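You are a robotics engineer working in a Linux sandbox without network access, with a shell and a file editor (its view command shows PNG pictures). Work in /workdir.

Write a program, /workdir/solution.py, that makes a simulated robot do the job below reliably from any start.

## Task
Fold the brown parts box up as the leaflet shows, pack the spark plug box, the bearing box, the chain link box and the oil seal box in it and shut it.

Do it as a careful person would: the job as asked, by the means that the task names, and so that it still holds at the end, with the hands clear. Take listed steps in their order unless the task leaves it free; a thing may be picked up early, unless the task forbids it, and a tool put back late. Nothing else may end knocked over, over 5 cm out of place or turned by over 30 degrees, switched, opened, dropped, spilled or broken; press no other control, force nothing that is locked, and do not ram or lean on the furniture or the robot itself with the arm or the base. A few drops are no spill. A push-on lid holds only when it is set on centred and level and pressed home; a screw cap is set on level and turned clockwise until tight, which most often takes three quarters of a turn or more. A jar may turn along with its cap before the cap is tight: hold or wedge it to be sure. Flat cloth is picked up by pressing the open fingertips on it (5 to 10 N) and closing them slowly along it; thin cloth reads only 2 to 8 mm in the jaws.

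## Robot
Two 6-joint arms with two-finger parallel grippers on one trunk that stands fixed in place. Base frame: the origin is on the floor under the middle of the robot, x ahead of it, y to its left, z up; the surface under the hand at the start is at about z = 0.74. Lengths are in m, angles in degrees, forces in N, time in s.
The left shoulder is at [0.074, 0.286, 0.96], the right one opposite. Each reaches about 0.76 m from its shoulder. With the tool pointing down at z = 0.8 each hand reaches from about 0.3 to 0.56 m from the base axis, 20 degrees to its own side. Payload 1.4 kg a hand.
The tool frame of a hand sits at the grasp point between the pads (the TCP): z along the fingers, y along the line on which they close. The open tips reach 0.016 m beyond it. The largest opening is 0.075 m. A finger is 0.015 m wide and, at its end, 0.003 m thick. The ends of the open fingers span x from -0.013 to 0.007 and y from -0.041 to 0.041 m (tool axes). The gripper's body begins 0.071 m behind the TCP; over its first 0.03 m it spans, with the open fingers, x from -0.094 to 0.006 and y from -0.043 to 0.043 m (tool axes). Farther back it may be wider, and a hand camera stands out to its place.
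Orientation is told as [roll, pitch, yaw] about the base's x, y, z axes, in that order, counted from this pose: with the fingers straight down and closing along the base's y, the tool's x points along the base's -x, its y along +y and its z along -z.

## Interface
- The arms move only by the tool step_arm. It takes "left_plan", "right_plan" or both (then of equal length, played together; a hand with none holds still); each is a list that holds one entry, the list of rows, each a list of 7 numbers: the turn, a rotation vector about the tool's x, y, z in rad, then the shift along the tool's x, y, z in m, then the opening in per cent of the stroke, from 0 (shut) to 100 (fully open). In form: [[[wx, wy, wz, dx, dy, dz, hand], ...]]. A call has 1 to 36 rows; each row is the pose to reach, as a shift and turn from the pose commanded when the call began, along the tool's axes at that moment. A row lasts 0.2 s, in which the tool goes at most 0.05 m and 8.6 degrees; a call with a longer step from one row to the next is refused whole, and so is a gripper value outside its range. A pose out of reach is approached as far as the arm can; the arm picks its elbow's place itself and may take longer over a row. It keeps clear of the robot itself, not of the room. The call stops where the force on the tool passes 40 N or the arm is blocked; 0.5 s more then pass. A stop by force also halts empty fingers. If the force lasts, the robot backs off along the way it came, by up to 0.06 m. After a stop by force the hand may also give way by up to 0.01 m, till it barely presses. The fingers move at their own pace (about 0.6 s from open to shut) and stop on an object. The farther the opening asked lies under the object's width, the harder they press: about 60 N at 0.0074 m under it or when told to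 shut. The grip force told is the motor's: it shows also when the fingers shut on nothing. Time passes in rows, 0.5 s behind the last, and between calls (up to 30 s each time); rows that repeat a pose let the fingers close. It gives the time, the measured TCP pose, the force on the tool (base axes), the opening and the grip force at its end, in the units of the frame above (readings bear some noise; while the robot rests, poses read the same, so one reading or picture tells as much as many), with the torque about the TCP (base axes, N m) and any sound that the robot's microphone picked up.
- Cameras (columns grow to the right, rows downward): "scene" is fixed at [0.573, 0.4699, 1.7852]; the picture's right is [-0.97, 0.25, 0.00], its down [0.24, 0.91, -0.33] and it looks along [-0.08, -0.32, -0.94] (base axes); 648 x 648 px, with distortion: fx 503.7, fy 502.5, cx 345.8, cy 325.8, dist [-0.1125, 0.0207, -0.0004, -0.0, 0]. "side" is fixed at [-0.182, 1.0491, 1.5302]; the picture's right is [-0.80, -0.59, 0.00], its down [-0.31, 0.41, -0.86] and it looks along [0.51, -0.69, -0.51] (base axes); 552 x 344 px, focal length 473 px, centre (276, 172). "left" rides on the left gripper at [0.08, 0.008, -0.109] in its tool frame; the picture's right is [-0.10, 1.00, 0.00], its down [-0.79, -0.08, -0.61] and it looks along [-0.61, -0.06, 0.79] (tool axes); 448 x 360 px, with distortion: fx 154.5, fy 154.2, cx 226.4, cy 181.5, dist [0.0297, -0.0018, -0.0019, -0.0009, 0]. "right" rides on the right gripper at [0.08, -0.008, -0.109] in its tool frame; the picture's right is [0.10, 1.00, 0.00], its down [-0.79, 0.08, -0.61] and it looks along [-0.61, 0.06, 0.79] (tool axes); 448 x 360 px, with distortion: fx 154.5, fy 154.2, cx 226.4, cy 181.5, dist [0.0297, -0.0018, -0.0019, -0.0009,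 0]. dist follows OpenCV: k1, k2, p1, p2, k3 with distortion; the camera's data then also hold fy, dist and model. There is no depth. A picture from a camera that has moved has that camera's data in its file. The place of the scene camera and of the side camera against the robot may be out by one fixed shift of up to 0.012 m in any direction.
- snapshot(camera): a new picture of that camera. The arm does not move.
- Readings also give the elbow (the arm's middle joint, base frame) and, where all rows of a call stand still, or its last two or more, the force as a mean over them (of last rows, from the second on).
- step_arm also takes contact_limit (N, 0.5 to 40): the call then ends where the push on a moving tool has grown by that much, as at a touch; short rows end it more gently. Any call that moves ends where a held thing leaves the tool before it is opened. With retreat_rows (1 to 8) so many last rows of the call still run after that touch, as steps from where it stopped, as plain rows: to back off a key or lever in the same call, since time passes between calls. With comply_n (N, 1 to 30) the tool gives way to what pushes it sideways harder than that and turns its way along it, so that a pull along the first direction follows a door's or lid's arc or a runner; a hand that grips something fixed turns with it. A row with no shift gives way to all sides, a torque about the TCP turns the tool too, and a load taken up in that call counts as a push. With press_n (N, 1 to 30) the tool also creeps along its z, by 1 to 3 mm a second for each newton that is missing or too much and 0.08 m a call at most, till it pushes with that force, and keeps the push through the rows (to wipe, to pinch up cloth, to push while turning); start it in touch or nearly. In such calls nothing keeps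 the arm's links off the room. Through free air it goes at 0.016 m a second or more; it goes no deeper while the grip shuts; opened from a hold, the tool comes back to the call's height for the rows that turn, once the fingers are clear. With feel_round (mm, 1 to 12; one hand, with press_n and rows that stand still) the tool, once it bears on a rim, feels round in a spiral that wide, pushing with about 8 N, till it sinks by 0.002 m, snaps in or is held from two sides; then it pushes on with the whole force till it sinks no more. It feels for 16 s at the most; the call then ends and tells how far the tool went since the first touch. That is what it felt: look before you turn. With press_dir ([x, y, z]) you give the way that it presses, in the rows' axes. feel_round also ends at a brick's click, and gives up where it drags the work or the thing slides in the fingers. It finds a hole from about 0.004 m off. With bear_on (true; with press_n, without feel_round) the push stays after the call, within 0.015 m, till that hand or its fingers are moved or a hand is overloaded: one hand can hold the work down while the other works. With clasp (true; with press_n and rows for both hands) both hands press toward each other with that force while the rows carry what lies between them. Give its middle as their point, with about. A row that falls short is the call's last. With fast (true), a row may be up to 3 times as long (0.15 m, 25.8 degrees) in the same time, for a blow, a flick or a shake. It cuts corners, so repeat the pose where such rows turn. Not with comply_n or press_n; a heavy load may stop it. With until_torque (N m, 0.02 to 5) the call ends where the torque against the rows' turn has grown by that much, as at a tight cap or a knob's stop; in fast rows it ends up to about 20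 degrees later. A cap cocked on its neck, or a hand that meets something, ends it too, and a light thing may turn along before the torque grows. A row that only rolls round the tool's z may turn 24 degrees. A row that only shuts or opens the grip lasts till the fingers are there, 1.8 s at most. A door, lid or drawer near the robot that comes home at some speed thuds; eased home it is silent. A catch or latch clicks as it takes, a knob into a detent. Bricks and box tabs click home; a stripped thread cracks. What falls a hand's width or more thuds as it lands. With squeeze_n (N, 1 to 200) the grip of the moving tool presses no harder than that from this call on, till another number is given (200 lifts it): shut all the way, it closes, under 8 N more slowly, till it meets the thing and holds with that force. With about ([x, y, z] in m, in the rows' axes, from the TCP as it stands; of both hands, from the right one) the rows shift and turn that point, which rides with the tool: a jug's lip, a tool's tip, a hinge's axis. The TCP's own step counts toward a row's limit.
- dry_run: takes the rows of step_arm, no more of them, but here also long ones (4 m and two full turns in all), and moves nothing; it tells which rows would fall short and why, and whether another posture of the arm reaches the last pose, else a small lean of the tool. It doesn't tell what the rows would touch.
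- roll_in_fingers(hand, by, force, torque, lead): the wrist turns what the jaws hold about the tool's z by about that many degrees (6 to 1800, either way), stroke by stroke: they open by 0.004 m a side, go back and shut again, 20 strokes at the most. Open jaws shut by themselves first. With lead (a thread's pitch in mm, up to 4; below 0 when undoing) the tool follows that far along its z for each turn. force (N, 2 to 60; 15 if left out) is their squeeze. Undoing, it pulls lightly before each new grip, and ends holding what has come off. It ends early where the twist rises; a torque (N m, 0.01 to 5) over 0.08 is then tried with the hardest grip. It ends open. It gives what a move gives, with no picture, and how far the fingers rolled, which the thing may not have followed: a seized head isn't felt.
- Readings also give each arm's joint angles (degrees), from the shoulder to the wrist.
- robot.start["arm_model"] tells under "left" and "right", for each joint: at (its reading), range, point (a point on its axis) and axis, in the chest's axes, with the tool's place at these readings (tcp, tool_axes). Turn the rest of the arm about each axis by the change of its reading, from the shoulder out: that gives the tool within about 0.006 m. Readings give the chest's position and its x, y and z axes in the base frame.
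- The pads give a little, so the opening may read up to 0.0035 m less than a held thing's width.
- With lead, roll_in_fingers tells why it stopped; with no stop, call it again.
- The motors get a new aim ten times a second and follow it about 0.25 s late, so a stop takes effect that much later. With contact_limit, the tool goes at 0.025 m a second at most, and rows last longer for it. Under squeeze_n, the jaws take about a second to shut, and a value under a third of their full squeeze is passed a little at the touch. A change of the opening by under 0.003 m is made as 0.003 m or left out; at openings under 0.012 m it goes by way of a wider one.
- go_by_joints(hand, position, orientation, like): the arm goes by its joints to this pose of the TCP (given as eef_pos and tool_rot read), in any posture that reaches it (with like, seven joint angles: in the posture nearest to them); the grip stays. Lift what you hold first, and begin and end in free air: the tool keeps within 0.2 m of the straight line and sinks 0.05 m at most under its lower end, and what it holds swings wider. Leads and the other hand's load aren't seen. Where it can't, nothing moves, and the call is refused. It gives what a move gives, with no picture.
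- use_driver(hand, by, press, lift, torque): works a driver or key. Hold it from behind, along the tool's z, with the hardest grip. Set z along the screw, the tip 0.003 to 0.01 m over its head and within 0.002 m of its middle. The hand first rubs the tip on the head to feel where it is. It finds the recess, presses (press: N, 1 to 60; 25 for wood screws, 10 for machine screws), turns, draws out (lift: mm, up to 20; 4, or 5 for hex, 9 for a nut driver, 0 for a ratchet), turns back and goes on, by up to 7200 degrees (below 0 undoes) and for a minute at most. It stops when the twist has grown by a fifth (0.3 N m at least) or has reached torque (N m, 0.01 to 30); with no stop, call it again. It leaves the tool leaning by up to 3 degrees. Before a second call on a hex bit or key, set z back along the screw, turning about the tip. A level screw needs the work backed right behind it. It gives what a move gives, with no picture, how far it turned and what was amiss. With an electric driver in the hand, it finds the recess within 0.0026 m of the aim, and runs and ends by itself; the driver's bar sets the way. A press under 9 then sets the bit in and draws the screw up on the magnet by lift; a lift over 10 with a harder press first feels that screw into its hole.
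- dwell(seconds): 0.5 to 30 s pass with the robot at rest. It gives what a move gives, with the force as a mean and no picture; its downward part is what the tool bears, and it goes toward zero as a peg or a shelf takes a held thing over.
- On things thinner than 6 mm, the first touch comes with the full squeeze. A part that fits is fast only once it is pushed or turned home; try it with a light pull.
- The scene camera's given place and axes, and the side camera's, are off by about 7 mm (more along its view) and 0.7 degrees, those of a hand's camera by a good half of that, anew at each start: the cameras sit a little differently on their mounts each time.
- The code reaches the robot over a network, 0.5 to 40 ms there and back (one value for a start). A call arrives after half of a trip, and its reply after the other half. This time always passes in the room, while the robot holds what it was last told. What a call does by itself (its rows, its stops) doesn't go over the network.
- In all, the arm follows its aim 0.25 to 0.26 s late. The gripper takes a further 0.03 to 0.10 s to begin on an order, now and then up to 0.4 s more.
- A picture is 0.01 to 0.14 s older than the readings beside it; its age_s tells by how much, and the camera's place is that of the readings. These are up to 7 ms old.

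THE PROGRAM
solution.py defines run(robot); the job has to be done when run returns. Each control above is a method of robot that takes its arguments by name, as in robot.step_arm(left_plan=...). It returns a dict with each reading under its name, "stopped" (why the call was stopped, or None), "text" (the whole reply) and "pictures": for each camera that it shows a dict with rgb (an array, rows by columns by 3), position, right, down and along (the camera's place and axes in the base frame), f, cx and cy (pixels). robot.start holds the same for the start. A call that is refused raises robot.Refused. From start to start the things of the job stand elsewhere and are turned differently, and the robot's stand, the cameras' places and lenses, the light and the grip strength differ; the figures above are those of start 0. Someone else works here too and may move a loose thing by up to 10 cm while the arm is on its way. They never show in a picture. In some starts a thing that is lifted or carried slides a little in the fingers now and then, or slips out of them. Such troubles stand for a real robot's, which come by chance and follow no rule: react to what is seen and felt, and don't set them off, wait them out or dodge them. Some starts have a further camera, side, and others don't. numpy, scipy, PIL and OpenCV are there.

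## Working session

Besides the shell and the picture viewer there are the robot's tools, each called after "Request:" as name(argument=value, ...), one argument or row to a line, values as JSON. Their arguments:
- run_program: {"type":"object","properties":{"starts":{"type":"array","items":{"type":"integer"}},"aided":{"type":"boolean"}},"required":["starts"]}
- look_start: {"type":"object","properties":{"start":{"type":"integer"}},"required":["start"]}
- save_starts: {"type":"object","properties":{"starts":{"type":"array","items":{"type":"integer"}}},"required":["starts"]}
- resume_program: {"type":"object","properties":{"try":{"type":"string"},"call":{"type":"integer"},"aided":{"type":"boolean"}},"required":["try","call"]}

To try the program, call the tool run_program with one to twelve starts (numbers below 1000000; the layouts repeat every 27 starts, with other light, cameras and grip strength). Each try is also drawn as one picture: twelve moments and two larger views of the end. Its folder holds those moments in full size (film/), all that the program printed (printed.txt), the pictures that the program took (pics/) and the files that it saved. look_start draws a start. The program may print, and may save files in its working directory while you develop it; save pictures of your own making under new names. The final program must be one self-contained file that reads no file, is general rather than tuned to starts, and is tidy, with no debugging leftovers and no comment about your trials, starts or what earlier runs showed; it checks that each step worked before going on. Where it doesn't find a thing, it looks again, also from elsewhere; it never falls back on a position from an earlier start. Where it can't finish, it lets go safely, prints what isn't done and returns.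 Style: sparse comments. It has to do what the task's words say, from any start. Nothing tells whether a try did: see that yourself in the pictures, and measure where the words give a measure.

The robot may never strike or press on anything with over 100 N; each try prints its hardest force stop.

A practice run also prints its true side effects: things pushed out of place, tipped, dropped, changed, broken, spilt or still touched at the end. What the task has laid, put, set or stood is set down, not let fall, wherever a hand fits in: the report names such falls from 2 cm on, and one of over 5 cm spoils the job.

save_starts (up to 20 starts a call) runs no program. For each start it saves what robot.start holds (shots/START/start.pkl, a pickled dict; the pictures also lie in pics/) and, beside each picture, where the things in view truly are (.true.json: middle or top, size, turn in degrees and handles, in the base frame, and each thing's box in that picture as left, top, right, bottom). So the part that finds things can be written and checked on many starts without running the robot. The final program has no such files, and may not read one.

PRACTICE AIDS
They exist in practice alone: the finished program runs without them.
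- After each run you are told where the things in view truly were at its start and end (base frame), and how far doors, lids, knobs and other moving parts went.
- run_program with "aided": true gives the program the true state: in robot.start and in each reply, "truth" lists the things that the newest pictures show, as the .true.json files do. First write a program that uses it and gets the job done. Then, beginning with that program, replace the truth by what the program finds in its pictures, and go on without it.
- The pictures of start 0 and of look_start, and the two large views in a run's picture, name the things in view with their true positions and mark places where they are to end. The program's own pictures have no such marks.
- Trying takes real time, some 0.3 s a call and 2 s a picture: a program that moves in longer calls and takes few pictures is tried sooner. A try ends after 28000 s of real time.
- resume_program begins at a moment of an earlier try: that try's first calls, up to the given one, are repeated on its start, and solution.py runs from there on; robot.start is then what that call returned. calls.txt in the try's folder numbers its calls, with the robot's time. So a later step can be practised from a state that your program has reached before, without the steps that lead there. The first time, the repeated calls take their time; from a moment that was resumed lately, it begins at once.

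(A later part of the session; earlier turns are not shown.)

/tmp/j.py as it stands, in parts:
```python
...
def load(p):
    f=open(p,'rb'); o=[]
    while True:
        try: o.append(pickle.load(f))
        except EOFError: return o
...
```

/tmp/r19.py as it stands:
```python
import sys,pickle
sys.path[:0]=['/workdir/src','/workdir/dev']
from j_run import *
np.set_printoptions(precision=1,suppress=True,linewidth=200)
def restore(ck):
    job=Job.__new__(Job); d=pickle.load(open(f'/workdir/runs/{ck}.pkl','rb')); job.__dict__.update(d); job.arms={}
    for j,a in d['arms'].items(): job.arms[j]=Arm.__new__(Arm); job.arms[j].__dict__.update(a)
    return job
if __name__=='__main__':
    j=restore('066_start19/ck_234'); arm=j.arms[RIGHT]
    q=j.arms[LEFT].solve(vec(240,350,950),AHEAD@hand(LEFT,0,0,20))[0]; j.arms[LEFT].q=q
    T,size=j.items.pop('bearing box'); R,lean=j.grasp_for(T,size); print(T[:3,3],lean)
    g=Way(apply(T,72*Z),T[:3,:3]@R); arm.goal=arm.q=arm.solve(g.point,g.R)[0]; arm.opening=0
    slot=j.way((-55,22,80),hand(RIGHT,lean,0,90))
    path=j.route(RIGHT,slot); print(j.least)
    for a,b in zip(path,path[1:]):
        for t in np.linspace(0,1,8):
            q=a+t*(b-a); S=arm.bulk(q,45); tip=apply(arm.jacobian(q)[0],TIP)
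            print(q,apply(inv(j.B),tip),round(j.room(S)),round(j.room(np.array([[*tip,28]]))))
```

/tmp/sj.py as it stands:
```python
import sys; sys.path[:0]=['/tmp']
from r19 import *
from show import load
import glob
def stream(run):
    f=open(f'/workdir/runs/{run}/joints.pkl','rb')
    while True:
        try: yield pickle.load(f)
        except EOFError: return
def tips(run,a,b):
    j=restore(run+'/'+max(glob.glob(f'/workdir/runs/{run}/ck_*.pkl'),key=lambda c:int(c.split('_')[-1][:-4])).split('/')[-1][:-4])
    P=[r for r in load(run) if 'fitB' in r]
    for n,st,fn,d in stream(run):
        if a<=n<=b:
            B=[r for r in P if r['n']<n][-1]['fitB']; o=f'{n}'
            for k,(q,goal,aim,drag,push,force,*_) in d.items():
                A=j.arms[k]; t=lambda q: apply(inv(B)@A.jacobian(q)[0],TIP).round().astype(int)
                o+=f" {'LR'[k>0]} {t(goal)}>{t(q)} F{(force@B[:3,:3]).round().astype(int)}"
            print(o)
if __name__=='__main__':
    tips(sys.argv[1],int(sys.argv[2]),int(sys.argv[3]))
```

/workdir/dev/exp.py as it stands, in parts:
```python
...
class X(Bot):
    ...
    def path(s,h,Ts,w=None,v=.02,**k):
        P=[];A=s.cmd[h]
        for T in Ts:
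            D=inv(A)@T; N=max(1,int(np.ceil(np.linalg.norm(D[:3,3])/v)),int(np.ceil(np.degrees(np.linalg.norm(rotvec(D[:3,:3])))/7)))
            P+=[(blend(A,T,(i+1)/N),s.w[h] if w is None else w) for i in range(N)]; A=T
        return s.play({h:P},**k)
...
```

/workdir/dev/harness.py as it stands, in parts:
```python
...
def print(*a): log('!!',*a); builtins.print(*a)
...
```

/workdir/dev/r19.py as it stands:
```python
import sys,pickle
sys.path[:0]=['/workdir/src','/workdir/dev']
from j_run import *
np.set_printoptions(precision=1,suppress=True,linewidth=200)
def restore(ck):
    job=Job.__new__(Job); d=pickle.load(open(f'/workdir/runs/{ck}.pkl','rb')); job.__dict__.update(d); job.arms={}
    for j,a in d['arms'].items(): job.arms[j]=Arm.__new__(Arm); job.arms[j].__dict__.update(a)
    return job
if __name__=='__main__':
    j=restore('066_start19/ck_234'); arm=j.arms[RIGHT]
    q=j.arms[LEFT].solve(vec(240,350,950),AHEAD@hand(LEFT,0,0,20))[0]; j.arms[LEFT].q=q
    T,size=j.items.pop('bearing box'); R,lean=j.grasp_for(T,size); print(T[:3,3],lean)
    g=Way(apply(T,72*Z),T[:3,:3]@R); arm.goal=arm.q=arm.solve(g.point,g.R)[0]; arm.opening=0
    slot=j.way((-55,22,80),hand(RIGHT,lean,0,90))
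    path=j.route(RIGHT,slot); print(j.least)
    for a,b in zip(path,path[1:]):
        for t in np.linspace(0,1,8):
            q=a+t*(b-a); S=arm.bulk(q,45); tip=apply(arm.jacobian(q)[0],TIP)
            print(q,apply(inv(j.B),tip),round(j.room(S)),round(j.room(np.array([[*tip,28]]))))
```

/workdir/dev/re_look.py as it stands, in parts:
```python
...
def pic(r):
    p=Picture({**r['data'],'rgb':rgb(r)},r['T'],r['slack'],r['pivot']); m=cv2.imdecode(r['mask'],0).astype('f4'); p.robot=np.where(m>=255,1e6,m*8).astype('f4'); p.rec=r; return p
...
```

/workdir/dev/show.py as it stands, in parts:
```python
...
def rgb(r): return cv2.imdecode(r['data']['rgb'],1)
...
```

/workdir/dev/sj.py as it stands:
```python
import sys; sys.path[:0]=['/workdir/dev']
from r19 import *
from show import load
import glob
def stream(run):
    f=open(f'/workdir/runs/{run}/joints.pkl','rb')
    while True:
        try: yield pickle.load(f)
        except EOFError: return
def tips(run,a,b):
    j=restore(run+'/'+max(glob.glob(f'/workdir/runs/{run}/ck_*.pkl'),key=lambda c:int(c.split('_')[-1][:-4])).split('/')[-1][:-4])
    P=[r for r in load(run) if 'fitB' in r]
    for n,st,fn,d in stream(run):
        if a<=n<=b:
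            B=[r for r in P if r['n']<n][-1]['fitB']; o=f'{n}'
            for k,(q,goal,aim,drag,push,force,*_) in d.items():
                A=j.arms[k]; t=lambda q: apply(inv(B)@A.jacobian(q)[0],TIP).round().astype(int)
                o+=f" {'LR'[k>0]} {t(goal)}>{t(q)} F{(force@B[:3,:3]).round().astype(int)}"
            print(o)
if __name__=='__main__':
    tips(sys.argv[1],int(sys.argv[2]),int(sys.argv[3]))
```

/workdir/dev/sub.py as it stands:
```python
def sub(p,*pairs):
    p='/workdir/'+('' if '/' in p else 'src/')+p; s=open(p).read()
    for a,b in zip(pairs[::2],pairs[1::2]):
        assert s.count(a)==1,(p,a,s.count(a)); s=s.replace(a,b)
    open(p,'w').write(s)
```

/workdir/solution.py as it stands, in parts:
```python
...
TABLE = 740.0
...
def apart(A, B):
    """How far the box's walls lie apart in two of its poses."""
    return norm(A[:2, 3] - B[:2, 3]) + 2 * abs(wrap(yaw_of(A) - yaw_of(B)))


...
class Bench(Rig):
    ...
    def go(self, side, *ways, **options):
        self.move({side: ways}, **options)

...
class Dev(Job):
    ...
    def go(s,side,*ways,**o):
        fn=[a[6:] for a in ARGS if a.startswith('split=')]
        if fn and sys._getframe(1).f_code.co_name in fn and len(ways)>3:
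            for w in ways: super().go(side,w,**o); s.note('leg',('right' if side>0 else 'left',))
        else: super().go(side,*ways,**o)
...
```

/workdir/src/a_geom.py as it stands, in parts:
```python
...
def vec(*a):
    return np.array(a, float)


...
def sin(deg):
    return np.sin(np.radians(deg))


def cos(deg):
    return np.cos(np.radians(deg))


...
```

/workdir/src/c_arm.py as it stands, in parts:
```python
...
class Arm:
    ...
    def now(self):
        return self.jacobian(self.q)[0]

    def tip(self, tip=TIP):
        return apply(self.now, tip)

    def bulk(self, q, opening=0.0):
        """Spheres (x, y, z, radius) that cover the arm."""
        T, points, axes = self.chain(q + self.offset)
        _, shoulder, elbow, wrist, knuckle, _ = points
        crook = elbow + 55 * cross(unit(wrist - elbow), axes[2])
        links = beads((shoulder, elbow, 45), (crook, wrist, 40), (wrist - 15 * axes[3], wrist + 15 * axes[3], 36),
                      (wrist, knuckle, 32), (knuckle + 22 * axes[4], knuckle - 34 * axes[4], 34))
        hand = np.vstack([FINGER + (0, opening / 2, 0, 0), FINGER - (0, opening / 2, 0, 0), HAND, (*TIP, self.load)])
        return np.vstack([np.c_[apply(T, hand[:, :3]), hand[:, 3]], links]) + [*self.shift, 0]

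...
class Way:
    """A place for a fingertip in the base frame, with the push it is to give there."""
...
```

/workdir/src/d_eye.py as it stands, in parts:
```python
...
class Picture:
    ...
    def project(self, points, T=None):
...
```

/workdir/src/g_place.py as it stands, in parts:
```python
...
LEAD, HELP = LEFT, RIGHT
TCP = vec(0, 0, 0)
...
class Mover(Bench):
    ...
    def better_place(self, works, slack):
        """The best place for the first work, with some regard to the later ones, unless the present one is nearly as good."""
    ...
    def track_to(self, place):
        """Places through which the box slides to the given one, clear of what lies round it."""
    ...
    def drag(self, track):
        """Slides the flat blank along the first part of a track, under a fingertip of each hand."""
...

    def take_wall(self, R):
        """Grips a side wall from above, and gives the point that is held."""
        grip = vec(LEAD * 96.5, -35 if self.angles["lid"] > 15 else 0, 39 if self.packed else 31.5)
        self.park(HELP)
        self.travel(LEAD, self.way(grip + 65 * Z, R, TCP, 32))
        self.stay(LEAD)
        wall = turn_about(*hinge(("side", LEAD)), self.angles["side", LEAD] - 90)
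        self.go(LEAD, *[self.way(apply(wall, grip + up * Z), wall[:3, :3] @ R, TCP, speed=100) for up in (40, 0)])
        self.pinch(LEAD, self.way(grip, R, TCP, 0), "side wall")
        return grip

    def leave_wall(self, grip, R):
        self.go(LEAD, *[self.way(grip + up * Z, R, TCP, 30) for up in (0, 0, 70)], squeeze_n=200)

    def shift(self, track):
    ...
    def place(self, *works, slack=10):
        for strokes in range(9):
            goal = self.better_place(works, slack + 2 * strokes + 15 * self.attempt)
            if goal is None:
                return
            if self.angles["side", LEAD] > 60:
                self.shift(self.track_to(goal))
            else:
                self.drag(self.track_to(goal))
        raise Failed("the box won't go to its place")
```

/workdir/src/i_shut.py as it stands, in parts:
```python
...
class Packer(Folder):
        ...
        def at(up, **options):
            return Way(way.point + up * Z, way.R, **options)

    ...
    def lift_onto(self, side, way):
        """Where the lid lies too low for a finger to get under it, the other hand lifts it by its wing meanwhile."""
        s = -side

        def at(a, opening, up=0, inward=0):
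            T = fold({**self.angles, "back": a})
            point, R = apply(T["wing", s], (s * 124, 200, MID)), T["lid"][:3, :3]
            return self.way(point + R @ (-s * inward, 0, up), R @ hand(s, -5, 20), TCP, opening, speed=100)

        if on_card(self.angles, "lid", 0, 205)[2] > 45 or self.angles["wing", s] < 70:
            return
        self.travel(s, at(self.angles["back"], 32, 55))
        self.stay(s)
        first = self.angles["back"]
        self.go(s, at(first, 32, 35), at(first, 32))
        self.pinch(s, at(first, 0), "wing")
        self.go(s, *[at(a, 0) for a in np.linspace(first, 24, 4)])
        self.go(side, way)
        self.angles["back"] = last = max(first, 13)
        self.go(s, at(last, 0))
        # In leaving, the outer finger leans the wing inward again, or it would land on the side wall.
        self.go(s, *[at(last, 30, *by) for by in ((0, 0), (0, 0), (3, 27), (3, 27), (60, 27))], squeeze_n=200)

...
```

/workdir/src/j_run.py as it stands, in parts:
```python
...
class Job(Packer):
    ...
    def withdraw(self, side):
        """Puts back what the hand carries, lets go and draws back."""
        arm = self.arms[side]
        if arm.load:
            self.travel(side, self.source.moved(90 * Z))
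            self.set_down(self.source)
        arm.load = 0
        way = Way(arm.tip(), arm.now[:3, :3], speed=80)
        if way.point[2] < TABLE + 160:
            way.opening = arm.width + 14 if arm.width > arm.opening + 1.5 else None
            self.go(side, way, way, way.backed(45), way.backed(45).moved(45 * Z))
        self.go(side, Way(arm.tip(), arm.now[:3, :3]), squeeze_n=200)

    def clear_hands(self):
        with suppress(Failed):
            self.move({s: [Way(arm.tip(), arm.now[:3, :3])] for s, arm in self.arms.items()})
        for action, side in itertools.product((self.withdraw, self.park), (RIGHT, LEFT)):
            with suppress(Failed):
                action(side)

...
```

```bash
cd /workdir; python dev/sj.py 098_start104 37 56; sed -n '/^133 t/,/^188 t/p' runs/098_start104/log.txt | cut -c1-130; grep calib runs/098_start104/log.txt | cut -c1-170; python dev/show.py 098_start104 56 58 lrs 3
```

```text
38 L [-115    2    1]>[-115    0    2] F[-2 -5 17] R [123  11   4]>[125   8   2] F[ 1 -2 13]
39 L [-115   -6    2]>[-113   -3    3] F[-4  4 12] R [123  18   2]>[127  11   2] F[  2 -10  10]
40 L [-115  -10    2]>[-113   -4    2] F[-5  6 14] R [123  21   2]>[127  14   2] F[  4 -11   9]
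41 L [-114  -15    2]>[-113   -7    1] F[-3  7 12] R [122  24   2]>[127  24   3] F[ 3 -9  8]
42 L [-115   -9   73]>[-114   -7   72] F[-1  0 -3] R [123  20  72]>[119  22  68] F[ 0  1 -4]
46 L [-115    3   62]>[-115    1   62] F[ 1 -6  1]
47 R [124  10  64]>[124   9  61] F[-4  8 -3]
51 L [-115    2    1]>[-116   -1    2] F[-1  1 15] R [124  10   4]>[124   8   2] F[ 1  2 13]
52 L [-115   -6    2]>[-115   -3    3] F[-2  6 10] R [123  16   2]>[127  11   2] F[ 1 -7 10]
53 L [-115  -10    2]>[-115   -4    2] F[-2  5 12] R [122  19   2]>[127  14   2] F[ 2 -7  9]
54 L [-115  -14    2]>[-114   -5    2] F[-4  8 11] R [122  22   2]>[126  20   2] F[  3 -10   8]
55 L [-115   -9   73]>[-114   -6   73] F[-1  0 -3] R [123  18  72]>[121  20  72] F[-1  1 -2]
133 t=188 cpu=56 FOLD THE LEFT SIDE
   place [460.  56. -90.] 4.0s
 138 stay box(468,72,-94) err(7,7,-0.8) m 52 22 17 [0 0 1] [1 2 0]
 146 drag box(466,53,-91) err(7,7,-0.8) m 51 21 21 [ 0 -1  0] [0 1 0]
 150 stay box(466,53,-91) err(7,7,-0.8) m 56 25 [-1 -1  2]
 154 hold box(466,53,-91) err(7,7,-0.8) m 52 24 [-1 -1  2]
 161 fold_side box(466,54,-91) err(7,7,-0.8) Ls=15/17 m 47 17 11 [-1  1  0] [ 1 -2  3]
 167 fold_side box(466,56,-91) err(7,7,-0.6) Ls=89/87 Lfe=-40/-40 Lbe=-39/-40 m 74 33 [-1  0  2]
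167 t=240 cpu=68 FOLD THE RIGHT SIDE
 171 stay box(466,56,-91) err(7,7,-0.7) Ls=90/87 Lfe=-41/-40 Lbe=-39/-40 m 56 28 [1 2 1]
 175 hold box(466,55,-90) err(8,7,-0.4) Ls=90/87 Lfe=-41/-40 Lbe=-39/-40 m 43 23 [1 1 1]
 182 fold_side box(465,55,-90) err(7,6,-0.5) Ls=89/87 Lfe=-41/-40 Lbe=-39/-40 Rs=15/17 m 38 6 16 [1 1 3] [ 2 -1  1]
 188 fold_side box(466,55,-91) err(7,7,-0.7) Ls=90/87 Lfe=-41/-40 Lbe=-40/-40 Rs=85/86 Rfe=-36/-38 Rbe=-35/-38 m 71 42 [-1 -1  1]
188 t=275 cpu=73 FOLD THE LEFT FRONT EAR
 4 calibrate box(449,88,-101) err(-2,-10,0.7) m 66
 19 calibrate box(448,88,-101) err(-2,-10,0.7) m 66
  calib [ 0.9 -2.4  2.7 -5.1  0.6 -0.3] [-9.  2. -1.] [ 0.5 -0.7  0.8  0.6  1.6 -3.1] [ 5. -0. -3.] box(459,84,-103) err(0,1,-0.6) items 4
 100 calibrate box(462,79,-94) err(1,-0,-0.9) m 66
 133 calibrate box(462,79,-94) err(1,-0,-0.9) m 66
  calib [ 1.5 -0.7  1.5 -5.8  0.9  0.3] [-7.  1.  5.] [-0.4 -0.3  0.3  0.7  1.3 -3.9] [ 4.  1. -2.] box(469,73,-94) err(7,7,-1.0) items 4
3
```

View /tmp/m.png

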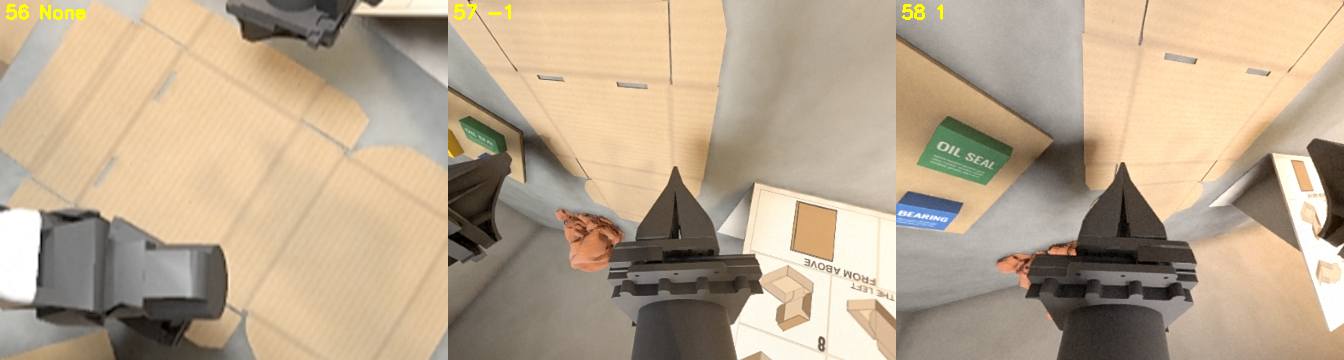

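```bash
cd /workdir; sed -n '/^422 t/,/^506 t/p' runs/098_start104/log.txt | sed 's/ [LR]be=[0-9/]*//g' | cut -c1-130; PYTHONPATH=dev python - <<'E'
from sub import sub
sub('c_arm.py','''    def bulk(self, q, opening=0.0):''','''    def relaxed(self, opening=None):
        return Way(self.tip(), self.now[:3, :3], opening=opening)

    def bulk(self, q, opening=0.0):''')
sub('j_run.py','''        way = Way(arm.tip(), arm.now[:3, :3], speed=80)
        if way.point[2] < TABLE + 160:
            way.opening = arm.width + 14 if arm.width > arm.opening + 1.5 else None
''','''        if arm.tip()[2] < TABLE + 160:
            way = arm.relaxed(arm.width + 14 if arm.width > arm.opening + 1.5 else None)
''','''self.go(side, Way(arm.tip(), arm.now[:3, :3]), squeeze_n=200)''','''self.go(side, arm.relaxed(), squeeze_n=200)''',
'''[Way(arm.tip(), arm.now[:3, :3])]''','''[arm.relaxed()]''')
sub('g_place.py','''        self.go(LEAD, *[self.way(grip + up * Z, R, TCP, 30) for up in (0, 0, 70)], squeeze_n=200)
''','''        self.let_go(LEAD, *[self.way(grip + up * Z, R, TCP) for up in (0, 70)])
''','''    def take_wall(self, R):''','''    def let_go(self, side, *ways):
        self.go(side, *map(self.arms[side].relaxed, (None, 30)), *ways, squeeze_n=200)

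    def take_wall(self, R):''',
'''        for strokes in range(9):
            goal = self.better_place(works, slack + 2 * strokes + 15 * self.attempt)
''','''        for _ in range(9):
            goal, before = self.better_place(works, slack + 15 * self.attempt), self.B
''','''                self.drag(self.track_to(goal))
''','''                self.drag(self.track_to(goal))
            slack += 2 if apart(before, self.B) > 6 else 10
''')
sub('i_shut.py','''        self.go(s, *[at(last, 30, *by) for by in ((0, 0), (0, 0), (3, 27), (3, 27), (60, 27))], squeeze_n=200)''',
'''        self.let_go(s, *[at(last, 30, *by) for by in ((0, 0), (3, 27), (3, 27), (60, 27))])''')
E
python dev/build.py; python -m pyflakes solution.py 2>&1 | head; wc solution.py; cat dev/build.py
```

```text
422 t=669 cpu=131 FOLD THE RIGHT WING
 426 stay box(325,-70,-71) err(8,3,-1.1) back=9/12 Lw=97/95 m 64 16 [-1  2 -1]
 435 stay box(330,-71,-72) err(8,3,-0.6) back=16/17 Lw=97/95 m 53 4 [ 1 -2 -2]
 446 crease box(332,-72,-72) err(8,2,-0.4) back=12/15 lid=0/-3 Lw=97/95 Rw=47/48 m 56 -4 [ 1 -1 -2]
446 t=708 cpu=141 FOLD THE RIGHT WING
 450 stay box(332,-72,-73) err(8,3,-0.5) back=12/15 lid=0/-3 Lw=97/95 Rw=47/48 m 59 8 [-1  0 -1]
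 459 stay box(333,-74,-75) err(8,4,-0.3) back=21/23 Lw=96/95 Rw=47/48 m 54 -4 [ 1 -2 -1]
 470 crease box(334,-74,-76) err(6,3,-0.8) back=7/10 lid=0/-3 Lw=96/95 Rw=98/97 m 65 20 [ 0 -1 -3]
470 t=743 cpu=146 FOLD THE FLAP
   place [324. -60. -93.] 1.6s
 474 stay box(334,-74,-76) err(6,3,-1.0) back=7/10 Lw=97/95 Rw=99 m 62 41 [ 0 -3 -1]
 480 shift box(324,-62,-92) err(7,5,-0.1) back=9/14 Lw=96/95 Rw=98 m 53 34 [-2  1  0]
 484 stay box(324,-60,-93) err(5,5,-0.5) back=9/14 Lw=96/95 Rw=98/97 m 40 17 [0 1 0]
 493 stay box(329,-53,-91) err(5,5,-0.6) back=12/14 Lw=97/95 Rw=98/96 m 41 16 [-1  2  0]
   lean off 495 left 12
   lean off 496 left 11
   lean off 498 left 9
   lean off 502 left 11
 506 crease box(333,-48,-92) err(5,5,-0.7) back=7/12 flap=62/62 Lw=97/95 Rw=98/96 m 43 -13 [ 0  1 -1]
506 t=800 cpu=158 SHUT THE LID
final 1899 lines
python3.13: No module named pyflakes
 1899 11847 92268 solution.py
import glob,re,sys
def build(keep=False):
    out=[]
    for f in sorted(glob.glob('/workdir/src/*.py')):
        L=[l for l in open(f) if '# build: drop' not in l or (keep and not l.startswith('from '))]
        out.append(''.join(L).strip('\n'))
    return '\n\n\n'.join(out)+'\n'
if __name__=='__main__':
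    mode=sys.argv[1] if len(sys.argv)>1 else 'final'
    s=build(mode!='final')
    if mode!='final': s+=f'\n\nARGS={sys.argv[2:]!r}\n'+open('/workdir/dev/harness.py').read()
    open('/workdir/solution.py','w').write(s); compile(s,'solution.py','exec'); print(mode,len(s.splitlines()),'lines')
```

```bash
cd /workdir; python - <<'E'
import sys; sys.path[:0]=['/workdir/dev','/workdir/src']
from re_look import *
from r19 import restore
R=load('098_start104'); j=restore('098_start104/ck_446'); print(j.rag, j.board[:3,3])
ims=[]
for n in (445,505):
    r=[r for r in R if r['n']==n][-1]; p=pic(r); i=rgb(r)[...,::-1].copy()
    c=p.project(np.array([j.rag[:3]+j.rag[3]*vec(cos(a),sin(a),0) for a in range(0,360,10)]))
    cv2.polylines(i,[c.astype('i4')],True,(0,255,0),1); ims.append(i[60:460,150:600])
cv2.imwrite('/tmp/m.png',np.hstack(ims))
E
```

```text
[ 878.2 -190.   740.   117. ] [ 499.5 -259.5  740. ]
```

View /tmp/m.png

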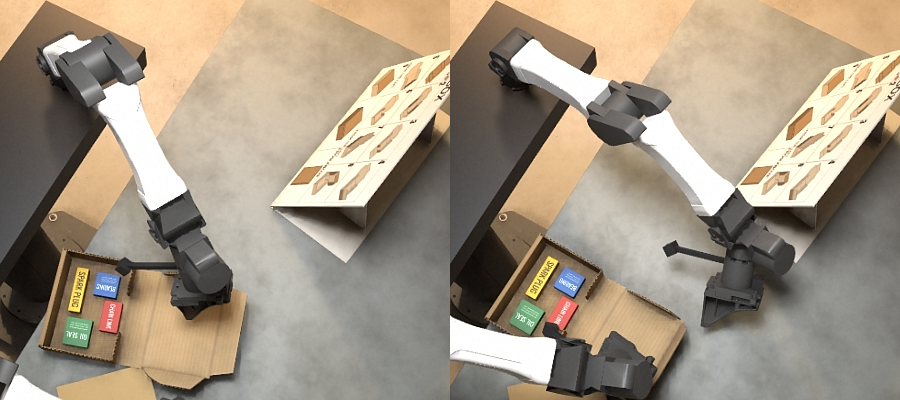

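```bash
cd /workdir; python dev/build.py dev
```

```text
dev 2032 lines
```

Request:
run_program(
  starts=[110,112,114,115,116,117,118,119,120,121,122,123],
  aided=true,
)

```text
start 110: the program ran to its end; ended at 882 s after 540 calls; force stops 0; side effects: none; picture: runs/099_start110/film.png
truly, at the start (base frame, m): brown parts box middle [0.522, 0.152, 0.741], turned 30.0 degrees; spark plug box middle [0.427, -0.219, 0.76], turned -25.0 degrees; brown parts box inside top [0.521, 0.153, 0.743], turned 30.0 degrees; bearing box middle [0.504, -0.255, 0.758], turned -25.0 degrees; chain link box middle [0.477, -0.114, 0.758], turned -25.0 degrees; oil seal box middle [0.554, -0.15, 0.757], turned -25.0 degrees; brown parts box left side middle [0.416, 0.09, 0.741], turned to 0.0 degrees (shut 90.0, open 0.0); brown parts box left back ear middle [0.367, 0.174, 0.741], turned to 0.0 degrees (shut 90.0, open 0.0); brown parts box left front ear middle [0.465, 0.006, 0.741], turned to -0.0 degrees (shut 90.0, open 0.0); brown parts box left lid wing middle [0.329, 0.262, 0.741], turned to 0.0 degrees (shut 90.0, open 0.0); order board middle [0.493, -0.185, 0.744], turned -25.0 degrees; brown parts box back wall middle [0.473, 0.236, 0.741], turned to -0.0 degrees (shut 90.0, open 0.0); brown parts box front wall middle [0.57, 0.068, 0.741], turned to -0.0 degrees (shut 90.0, open 0.0); brown parts box lid middle [0.426, 0.315, 0.741], turned to 0.0 degrees (shut 90.0, open 0.0); brown parts box wall top middle [0.585, 0.043, 0.741], turned to -0.0 degrees (shut 90.0, open 0.0); brown parts box inner wall middle [0.599, 0.018, 0.741], turned to -0.0 degrees (shut 90.0, open 0.0)
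truly, at the end (base frame, m): brown parts box middle [0.357, 0.07, 0.741], turned -84.0 degrees; spark plug box middle [0.324, 0.102, 0.754], turned 5.0 degrees; brown parts box inside top [0.359, 0.07, 0.743], turned -84.0 degrees; bearing box middle [0.374, 0.118, 0.752], turned 5.0 degrees; chain link box middle [0.398, 0.062, 0.752], turned 6.0 degrees; oil seal box middle [0.344, 0.017, 0.751], turned 5.0 degrees; brown parts box left side middle [0.347, 0.166, 0.767], turned to 90.6 degrees (shut 90.0, open 0.0); brown parts box left lid wing middle [0.353, 0.16, 0.77], turned to 94.0 degrees (shut 90.0, open 0.0); brown parts box left front ear middle [0.282, 0.129, 0.767], turned to 89.6 degrees (shut 90.0, open 0.0); brown parts box wall top middle [0.289, 0.063, 0.793], turned to 82.5 degrees (shut 90.0, open 0.0); brown parts box left back ear middle [0.418, 0.144, 0.767], turned to 89.5 degrees (shut 90.0, open 0.0); brown parts box inner wall middle [0.293, 0.063, 0.768], turned to 96.6 degrees (shut 90.0, open 0.0); brown parts box front wall middle [0.286, 0.062, 0.767], turned to 89.5 degrees (shut 90.0, open 0.0); brown parts box lid middle [0.364, 0.071, 0.789], turned to 95.0 degrees (shut 90.0, open 0.0); brown parts box lid flap middle [0.297, 0.064, 0.765], turned to 84.7 degrees (shut 90.0, open 0.0); order board middle [0.493, -0.185, 0.744], turned -25.0 degrees
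truly, parts that move: brown parts box left side turns from 90 (shut) to 0 (open) degrees: 0 at the start, 0 to 161.2 on the way, 90.6 at the end; brown parts box left back ear turns from 90 (shut) to 0 (open) degrees: 0 at the start, -78.9 to 158.8 on the way, 89.5 at the end; brown parts box left front ear turns from 90 (shut) to 0 (open) degrees: -0 at the start, -78.9 to 155 on the way, 89.6 at the end; brown parts box left lid wing turns from 90 (shut) to 0 (open) degrees: 0 at the start, 0 to 172 on the way, 94 at the end; brown parts box back wall turns from 90 (shut) to 0 (open) degrees: -0 at the start, -1.1 to 90.5 on the way, 87.7 at the end; brown parts box front wall turns from 90 (shut) to 0 (open) degrees: -0 at the start, -0 to 90.6 on the way, 89.5 at the end; brown parts box lid turns from 90 (shut) to 0 (open) degrees: 0 at the start, -5.9 to 95 on the way, 95 at the end; brown parts box wall top turns from 90 (shut) to 0 (open) degrees: -0 at the start, -0 to 97.9 on the way, 82.5 at the end

start 112: the program ran to its end; ended at 811 s after 447 calls; force stops 0; side effects: none; picture: runs/099_start112/film.png
truly, at the start (base frame, m): brown parts box middle [0.429, 0.095, 0.741], turned -72.0 degrees; spark plug box middle [0.447, -0.147, 0.76], turned -132.0 degrees; brown parts box inside top [0.431, 0.096, 0.743], turned -72.0 degrees; bearing box middle [0.389, -0.21, 0.758], turned -132.0 degrees; chain link box middle [0.532, -0.225, 0.758], turned -132.0 degrees; oil seal box middle [0.475, -0.288, 0.757], turned -132.0 degrees; order board middle [0.459, -0.219, 0.744], turned -132.0 degrees; brown parts box front wall middle [0.336, 0.066, 0.741], turned to -0.0 degrees (shut 90.0, open 0.0); brown parts box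 wall top middle [0.309, 0.057, 0.741], turned to -0.0 degrees (shut 90.0, open 0.0); brown parts box inner wall middle [0.282, 0.048, 0.741], turned to -0.0 degrees (shut 90.0, open 0.0); brown parts box left front ear middle [0.299, 0.182, 0.741], turned to -0.0 degrees (shut 90.0, open 0.0); brown parts box left side middle [0.392, 0.212, 0.741], turned to 0.0 degrees (shut 90.0, open 0.0); brown parts box right front ear middle [0.373, -0.051, 0.741], turned to -0.0 degrees (shut 90.0, open 0.0); brown parts box right side middle [0.466, -0.021, 0.741], turned to 0.0 degrees (shut 90.0, open 0.0); brown parts box back wall middle [0.522, 0.125, 0.741], turned to -0.0 degrees (shut 90.0, open 0.0); brown parts box left back ear middle [0.484, 0.241, 0.741], turned to 0.0 degrees (shut 90.0, open 0.0)
truly, at the end (base frame, m): brown parts box middle [0.32, 0.019, 0.741], turned -76.0 degrees; spark plug box middle [0.283, 0.042, 0.754], turned 15.0 degrees; brown parts box inside top [0.322, 0.02, 0.743], turned -76.0 degrees; chain link box middle [0.363, 0.018, 0.752], turned 14.0 degrees; brown parts box left side middle [0.297, 0.113, 0.767], turned to 90.0 degrees (shut 90.0, open 0.0); brown parts box left lid wing middle [0.303, 0.108, 0.77], turned to 94.2 degrees (shut 90.0, open 0.0); brown parts box left front ear middle [0.238, 0.068, 0.767], turned to 89.6 degrees (shut 90.0, open 0.0); brown parts box left back ear middle [0.371, 0.102, 0.767], turned to 89.5 degrees (shut 90.0, open 0.0); order board middle [0.459, -0.219, 0.744], turned -132.0 degrees; brown parts box right front ear middle [0.27, -0.062, 0.766], turned to 89.6 degrees (shut 90.0, open 0.0); brown parts box right side middle [0.343, -0.074, 0.767], turned to 91.5 degrees (shut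 90.0, open 0.0); brown parts box right lid wing middle [0.347, -0.068, 0.77], turned to 94.4 degrees (shut 90.0, open 0.0); brown parts box lid middle [0.327, 0.021, 0.789], turned to 95.1 degrees (shut 90.0, open 0.0); brown parts box wall top middle [0.254, 0.003, 0.793], turned to 86.0 degrees (shut 90.0, open 0.0); brown parts box inner wall middle [0.258, 0.004, 0.768], turned to 93.2 degrees (shut 90.0, open 0.0); brown parts box lid flap middle [0.262, 0.005, 0.765], turned to 84.6 degrees (shut 90.0, open 0.0)
truly, parts that move: brown parts box front wall turns from 90 (shut) to 0 (open) degrees: -0 at the start, -0 to 90.6 on the way, 89.5 at the end; brown parts box wall top turns from 90 (shut) to 0 (open) degrees: -0 at the start, -0 to 98.1 on the way, 86 at the end; brown parts box inner wall turns from 90 (shut) to 0 (open) degrees: -0 at the start, -0 to 110 on the way, 93.2 at the end; brown parts box left front ear turns from 90 (shut) to 0 (open) degrees: -0 at the start, -78.9 to 157.1 on the way, 89.6 at the end; brown parts box left side turns from 90 (shut) to 0 (open) degrees: 0 at the start, 0 to 161.5 on the way, 90 at the end; brown parts box right front ear turns from 90 (shut) to 0 (open) degrees: -0 at the start, -77.4 to 155.1 on the way, 89.6 at the end; brown parts box right side turns from 90 (shut) to 0 (open) degrees: 0 at the start, 0 to 160.8 on the way, 91.5 at the end; brown parts box back wall turns from 90 (shut) to 0 (open) degrees: -0 at the start, -1.1 to 90.5 on the way, 87.7 at the end

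start 114: the program ran to its end; ended at 848 s after 481 calls; force stops 0; side effects: none; picture: runs/099_start114/film.png
truly, at the start (base frame, m): brown parts box middle [0.481, 0.172, 0.741], turned -90.0 degrees; spark plug box middle [0.259, -0.231, 0.76], turned -13.0 degrees; brown parts box inside top [0.482, 0.172, 0.743], turned -90.0 degrees; bearing box middle [0.342, -0.249, 0.758], turned -13.0 degrees; chain link box middle [0.285, -0.118, 0.758], turned -13.0 degrees; oil seal box middle [0.368, -0.136, 0.757], turned -13.0 degrees; order board middle [0.316, -0.184, 0.744], turned -13.0 degrees; brown parts box right front ear middle [0.383, 0.051, 0.741], turned to -0.0 degrees (shut 90.0, open 0.0); brown parts box inner wall middle [0.326, 0.173, 0.741], turned to -0.0 degrees (shut 90.0, open 0.0); brown parts box wall top middle [0.355, 0.173, 0.741], turned to -0.0 degrees (shut 90.0, open 0.0); brown parts box front wall middle [0.383, 0.173, 0.741], turned to -0.0 degrees (shut 90.0, open 0.0); brown parts box right side middle [0.48, 0.05, 0.741], turned to 0.0 degrees (shut 90.0, open 0.0); brown parts box left front ear middle [0.384, 0.295, 0.741], turned to -0.0 degrees (shut 90.0, open 0.0); brown parts box right back ear middle [0.577, 0.05, 0.741], turned to 0.0 degrees (shut 90.0, open 0.0); brown parts box left side middle [0.481, 0.294, 0.741], turned to 0.0 degrees (shut 90.0, open 0.0); brown parts box back wall middle [0.578, 0.172, 0.741], turned to -0.0 degrees (shut 90.0, open 0.0)
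truly, at the end (base frame, m): brown parts box middle [0.411, 0.034, 0.741], turned -111.0 degrees; spark plug box middle [0.398, 0.077, 0.754], turned -22.0 degrees; brown parts box inside top [0.413, 0.033, 0.743], turned -111.0 degrees; bearing box middle [0.454, 0.073, 0.752], turned -24.0 degrees; chain link box middle [0.447, 0.011, 0.752], turned -22.0 degrees; order board middle [0.316, -0.184, 0.744], turned -13.0 degrees; brown parts box left front ear middle [0.372, 0.121, 0.767], turned to 89.6 degrees (shut 90.0, open 0.0); brown parts box wall top middle [0.348, 0.059, 0.793], turned to 81.5 degrees (shut 90.0, open 0.0); brown parts box left side middle [0.446, 0.124, 0.767], turned to 89.4 degrees (shut 90.0, open 0.0); brown parts box front wall middle [0.344, 0.06, 0.767], turned to 89.5 degrees (shut 90.0, open 0.0); brown parts box left lid wing middle [0.448, 0.117, 0.772], turned to 93.9 degrees (shut 90.0, open 0.0); brown parts box inner wall middle [0.351, 0.057, 0.768], turned to 97.6 degrees (shut 90.0, open 0.0); brown parts box lid flap middle [0.355, 0.056, 0.77], turned to 86.6 degrees (shut 90.0, open 0.0); brown parts box right side middle [0.377, -0.056, 0.767], turned to 89.4 degrees (shut 90.0, open 0.0); brown parts box right lid wing middle [0.383, -0.052, 0.772], turned to 94.0 degrees (shut 90.0, open 0.0); brown parts box lid middle [0.418, 0.031, 0.792], turned to 93.2 degrees (shut 90.0, open 0.0)
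truly, parts that move: brown parts box right front ear turns from 90 (shut) to 0 (open) degrees: -0 at the start, -75.9 to 158.4 on the way, 89.6 at the end; brown parts box inner wall turns from 90 (shut) to 0 (open) degrees: -0 at the start, -0 to 109.9 on the way, 97.6 at the end; brown parts box wall top turns from 90 (shut) to 0 (open) degrees: -0 at the start, -0 to 98 on the way, 81.5 at the end; brown parts box front wall turns from 90 (shut) to 0 (open) degrees: -0 at the start, -0 to 90.6 on the way, 89.5 at the end; brown parts box right side turns from 90 (shut) to 0 (open) degrees: 0 at the start, 0 to 160.3 on the way, 89.4 at the end; brown parts box left front ear turns from 90 (shut) to 0 (open) degrees: -0 at the start, -78 to 157.3 on the way, 89.6 at the end; brown parts box right back ear turns from 90 (shut) to 0 (open) degrees: 0 at the start, -75.8 to 158.4 on the way, 89.4 at the end; brown parts box left side turns from 90 (shut) to 0 (open) degrees: 0 at the start, 0 to 160.9 on the way, 89.4 at the end

start 115: the program ran to its end; ended at 779 s after 456 calls; force stops 0; side effects: none; picture: runs/099_start115/film.png
truly, at the start (base frame, m): brown parts box middle [0.458, 0.233, 0.741], turned -99.0 degrees; spark plug box middle [0.491, -0.19, 0.76], turned 76.0 degrees; brown parts box inside top [0.46, 0.233, 0.743], turned -99.0 degrees; bearing box middle [0.511, -0.107, 0.758], turned 76.0 degrees; chain link box middle [0.378, -0.162, 0.758], turned 76.0 degrees; oil seal box middle [0.399, -0.08, 0.757], turned 76.0 degrees; brown parts box right front ear middle [0.343, 0.127, 0.741], turned to -0.0 degrees (shut 90.0, open 0.0); brown parts box front wall middle [0.362, 0.248, 0.741], turned to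 -0.0 degrees (shut 90.0, open 0.0); brown parts box wall top middle [0.333, 0.252, 0.741], turned to -0.0 degrees (shut 90.0, open 0.0); brown parts box right side middle [0.44, 0.113, 0.741], turned to 0.0 degrees (shut 90.0, open 0.0); brown parts box inner wall middle [0.305, 0.256, 0.741], turned to -0.0 degrees (shut 90.0, open 0.0); order board middle [0.445, -0.132, 0.744], turned 76.0 degrees; brown parts box right back ear middle [0.535, 0.098, 0.741], turned to 0.0 degrees (shut 90.0, open 0.0); brown parts box left front ear middle [0.38, 0.369, 0.741], turned to -0.0 degrees (shut 90.0, open 0.0); brown parts box back wall middle [0.554, 0.219, 0.741], turned to -0.0 degrees (shut 90.0, open 0.0); brown parts box left side middle [0.476, 0.354, 0.741], turned to 0.0 degrees (shut 90.0, open 0.0)
truly, at the end (base frame, m): brown parts box middle [0.358, 0.119, 0.741], turned -91.0 degrees; spark plug box middle [0.329, 0.147, 0.754], turned 179.0 degrees; brown parts box inside top [0.36, 0.119, 0.743], turned -91.0 degrees; bearing box middle [0.381, 0.167, 0.752], turned 89.0 degrees; oil seal box middle [0.338, 0.067, 0.751], turned 178.0 degrees; brown parts box left front ear middle [0.291, 0.188, 0.767], turned to 89.6 degrees (shut 90.0, open 0.0); brown parts box left side middle [0.359, 0.216, 0.767], turned to 89.9 degrees (shut 90.0, open 0.0); brown parts box left lid wing middle [0.364, 0.21, 0.772], turned to 93.8 degrees (shut 90.0, open 0.0); brown parts box wall top middle [0.289, 0.121, 0.793], turned to 85.1 degrees (shut 90.0, open 0.0); brown parts box front wall middle [0.286, 0.121, 0.767], turned to 89.5 degrees (shut 90.0, open 0.0); brown parts box inner wall middle [0.293, 0.12, 0.768], turned to 94.0 degrees (shut 90.0, open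 0.0); brown parts box lid flap middle [0.298, 0.12, 0.769], turned to 86.4 degrees (shut 90.0, open 0.0); brown parts box lid middle [0.365, 0.119, 0.791], turned to 93.3 degrees (shut 90.0, open 0.0); brown parts box left back ear middle [0.427, 0.186, 0.767], turned to 89.5 degrees (shut 90.0, open 0.0); brown parts box right front ear middle [0.288, 0.054, 0.766], turned to 89.6 degrees (shut 90.0, open 0.0); brown parts box back wall middle [0.43, 0.118, 0.767], turned to 87.6 degrees (shut 90.0, open 0.0)
truly, parts that move: brown parts box right front ear turns from 90 (shut) to 0 (open) degrees: -0 at the start, -77.5 to 158.7 on the way, 89.6 at the end; brown parts box front wall turns from 90 (shut) to 0 (open) degrees: -0 at the start, -0 to 90.6 on the way, 89.5 at the end; brown parts box wall top turns from 90 (shut) to 0 (open) degrees: -0 at the start, -0 to 97.9 on the way, 85.1 at the end; brown parts box right side turns from 90 (shut) to 0 (open) degrees: 0 at the start, 0 to 160.8 on the way, 91.4 at the end; brown parts box inner wall turns from 90 (shut) to 0 (open) degrees: -0 at the start, -0 to 110.3 on the way, 94 at the end; brown parts box right back ear turns from 90 (shut) to 0 (open) degrees: 0 at the start, -77.5 to 159.4 on the way, 89.5 at the end; brown parts box left front ear turns from 90 (shut) to 0 (open) degrees: -0 at the start, -78.6 to 155.3 on the way, 89.6 at the end; brown parts box back wall turns from 90 (shut) to 0 (open) degrees: -0 at the start, -1.2 to 90.5 on the way, 87.6 at the end

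start 116: the program ran to its end; ended at 847 s after 514 calls; force stops 0; side effects: none; picture: runs/099_start116/film.png
truly, at the start (base frame, m): brown parts box middle [0.42, 0.176, 0.741], turned 23.0 degrees; spark plug box middle [0.422, -0.169, 0.76], turned -141.0 degrees; brown parts box inside top [0.419, 0.178, 0.743], turned 23.0 degrees; bearing box middle [0.356, -0.223, 0.758], turned -141.0 degrees; chain link box middle [0.496, -0.259, 0.758], turned -141.0 degrees; oil seal box middle [0.43, -0.313, 0.757], turned -141.0 degrees; order board middle [0.424, -0.242, 0.744], turned -141.0 degrees; brown parts box left side middle [0.307, 0.128, 0.741], turned to 0.0 degrees (shut 90.0, open 0.0); brown parts box left front ear middle [0.345, 0.039, 0.741], turned to -0.0 degrees (shut 90.0, open 0.0); brown parts box left back ear middle [0.269, 0.218, 0.741], turned to 0.0 degrees (shut 90.0, open 0.0); brown parts box front wall middle [0.458, 0.087, 0.741], turned to -0.0 degrees (shut 90.0, open 0.0); brown parts box wall top middle [0.469, 0.06, 0.741], turned to -0.0 degrees (shut 90.0, open 0.0); brown parts box inner wall middle [0.48, 0.034, 0.741], turned to 0.0 degrees (shut 90.0, open 0.0); brown parts box back wall middle [0.381, 0.266, 0.741], turned to -0.0 degrees (shut 90.0, open 0.0); brown parts box left lid wing middle [0.242, 0.31, 0.741], turned to 0.0 degrees (shut 90.0, open 0.0); brown parts box lid middle [0.345, 0.35, 0.741], turned to -0.0 degrees (shut 90.0, open 0.0)
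truly, at the end (base frame, m): brown parts box middle [0.353, 0.035, 0.741], turned -80.0 degrees; spark plug box middle [0.319, 0.061, 0.754], turned 9.0 degrees; brown parts box inside top [0.354, 0.035, 0.743], turned -80.0 degrees; bearing box middle [0.367, 0.083, 0.752], turned 9.0 degrees; chain link box middle [0.394, 0.029, 0.752], turned 9.0 degrees; oil seal box middle [0.345, -0.019, 0.751], turned 10.0 degrees; order board middle [0.424, -0.242, 0.744], turned -141.0 degrees; brown parts box left side middle [0.336, 0.13, 0.767], turned to 89.9 degrees (shut 90.0, open 0.0); brown parts box left lid wing middle [0.342, 0.125, 0.77], turned to 94.3 degrees (shut 90.0, open 0.0); brown parts box left front ear middle [0.274, 0.089, 0.767], turned to 89.6 degrees (shut 90.0, open 0.0); brown parts box left back ear middle [0.409, 0.113, 0.767], turned to 89.5 degrees (shut 90.0, open 0.0); brown parts box wall top middle [0.285, 0.023, 0.793], turned to 82.8 degrees (shut 90.0, open 0.0); brown parts box right front ear middle [0.297, -0.042, 0.766], turned to 89.6 degrees (shut 90.0, open 0.0); brown parts box right side middle [0.369, -0.06, 0.767], turned to 91.5 degrees (shut 90.0, open 0.0); brown parts box lid middle [0.36, 0.036, 0.789], turned to 95.1 degrees (shut 90.0, open 0.0); brown parts box right lid wing middle [0.373, -0.054, 0.77], turned to 93.0 degrees (shut 90.0, open 0.0)
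truly, parts that move: brown parts box left side turns from 90 (shut) to 0 (open) degrees: 0 at the start, 0 to 161.1 on the way, 89.9 at the end; brown parts box left front ear turns from 90 (shut) to 0 (open) degrees: -0 at the start, -78.5 to 158.7 on the way, 89.6 at the end; brown parts box left back ear turns from 90 (shut) to 0 (open) degrees: 0 at the start, -78.5 to 160.5 on the way, 89.5 at the end; brown parts box front wall turns from 90 (shut) to 0 (open) degrees: -0 at the start, -0 to 90.6 on the way, 89.5 at the end; brown parts box wall top turns from 90 (shut) to 0 (open) degrees: -0 at the start, -0 to 98.2 on the way, 82.8 at the end; brown parts box inner wall turns from 90 (shut) to 0 (open) degrees: 0 at the start, 0 to 110 on the way, 96.3 at the end; brown parts box back wall turns from 90 (shut) to 0 (open) degrees: -0 at the start, -1.1 to 90.5 on the way, 87.7 at the end; brown parts box left lid wing turns from 90 (shut) to 0 (open) degrees: 0 at the start, 0 to 172 on the way, 94.3 at the end

start 117: the program ran to its end; ended at 854 s after 506 calls; force stops 0; side effects: none; picture: runs/099_start117/film.png
truly, at the start (base frame, m): brown parts box middle [0.494, 0.107, 0.741], turned 2.0 degrees; spark plug box middle [0.557, -0.187, 0.76], turned -159.0 degrees; brown parts box inside top [0.494, 0.109, 0.743], turned 2.0 degrees; bearing box middle [0.478, -0.217, 0.758], turned -159.0 degrees; chain link box middle [0.599, -0.295, 0.758], turned -159.0 degrees; oil seal box middle [0.519, -0.326, 0.757], turned -159.0 degrees; brown parts box left side middle [0.372, 0.102, 0.741], turned to 0.0 degrees (shut 90.0, open 0.0); brown parts box left front ear middle [0.376, 0.004, 0.741], turned to -0.0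 degrees (shut 90.0, open 0.0); brown parts box left back ear middle [0.368, 0.198, 0.741], turned to 0.0 degrees (shut 90.0, open 0.0); brown parts box front wall middle [0.498, 0.01, 0.741], turned to -0.0 degrees (shut 90.0, open 0.0); brown parts box wall top middle [0.499, -0.019, 0.741], turned to -0.0 degrees (shut 90.0, open 0.0); brown parts box back wall middle [0.49, 0.204, 0.741], turned to -0.0 degrees (shut 90.0, open 0.0); brown parts box inner wall middle [0.5, -0.048, 0.741], turned to -0.0 degrees (shut 90.0, open 0.0); brown parts box left lid wing middle [0.374, 0.294, 0.741], turned to 0.0 degrees (shut 90.0, open 0.0); brown parts box lid middle [0.486, 0.296, 0.741], turned to 0.0 degrees (shut 90.0, open 0.0); brown parts box right side middle [0.616, 0.112, 0.741], turned to 0.0 degrees (shut 90.0, open 0.0)
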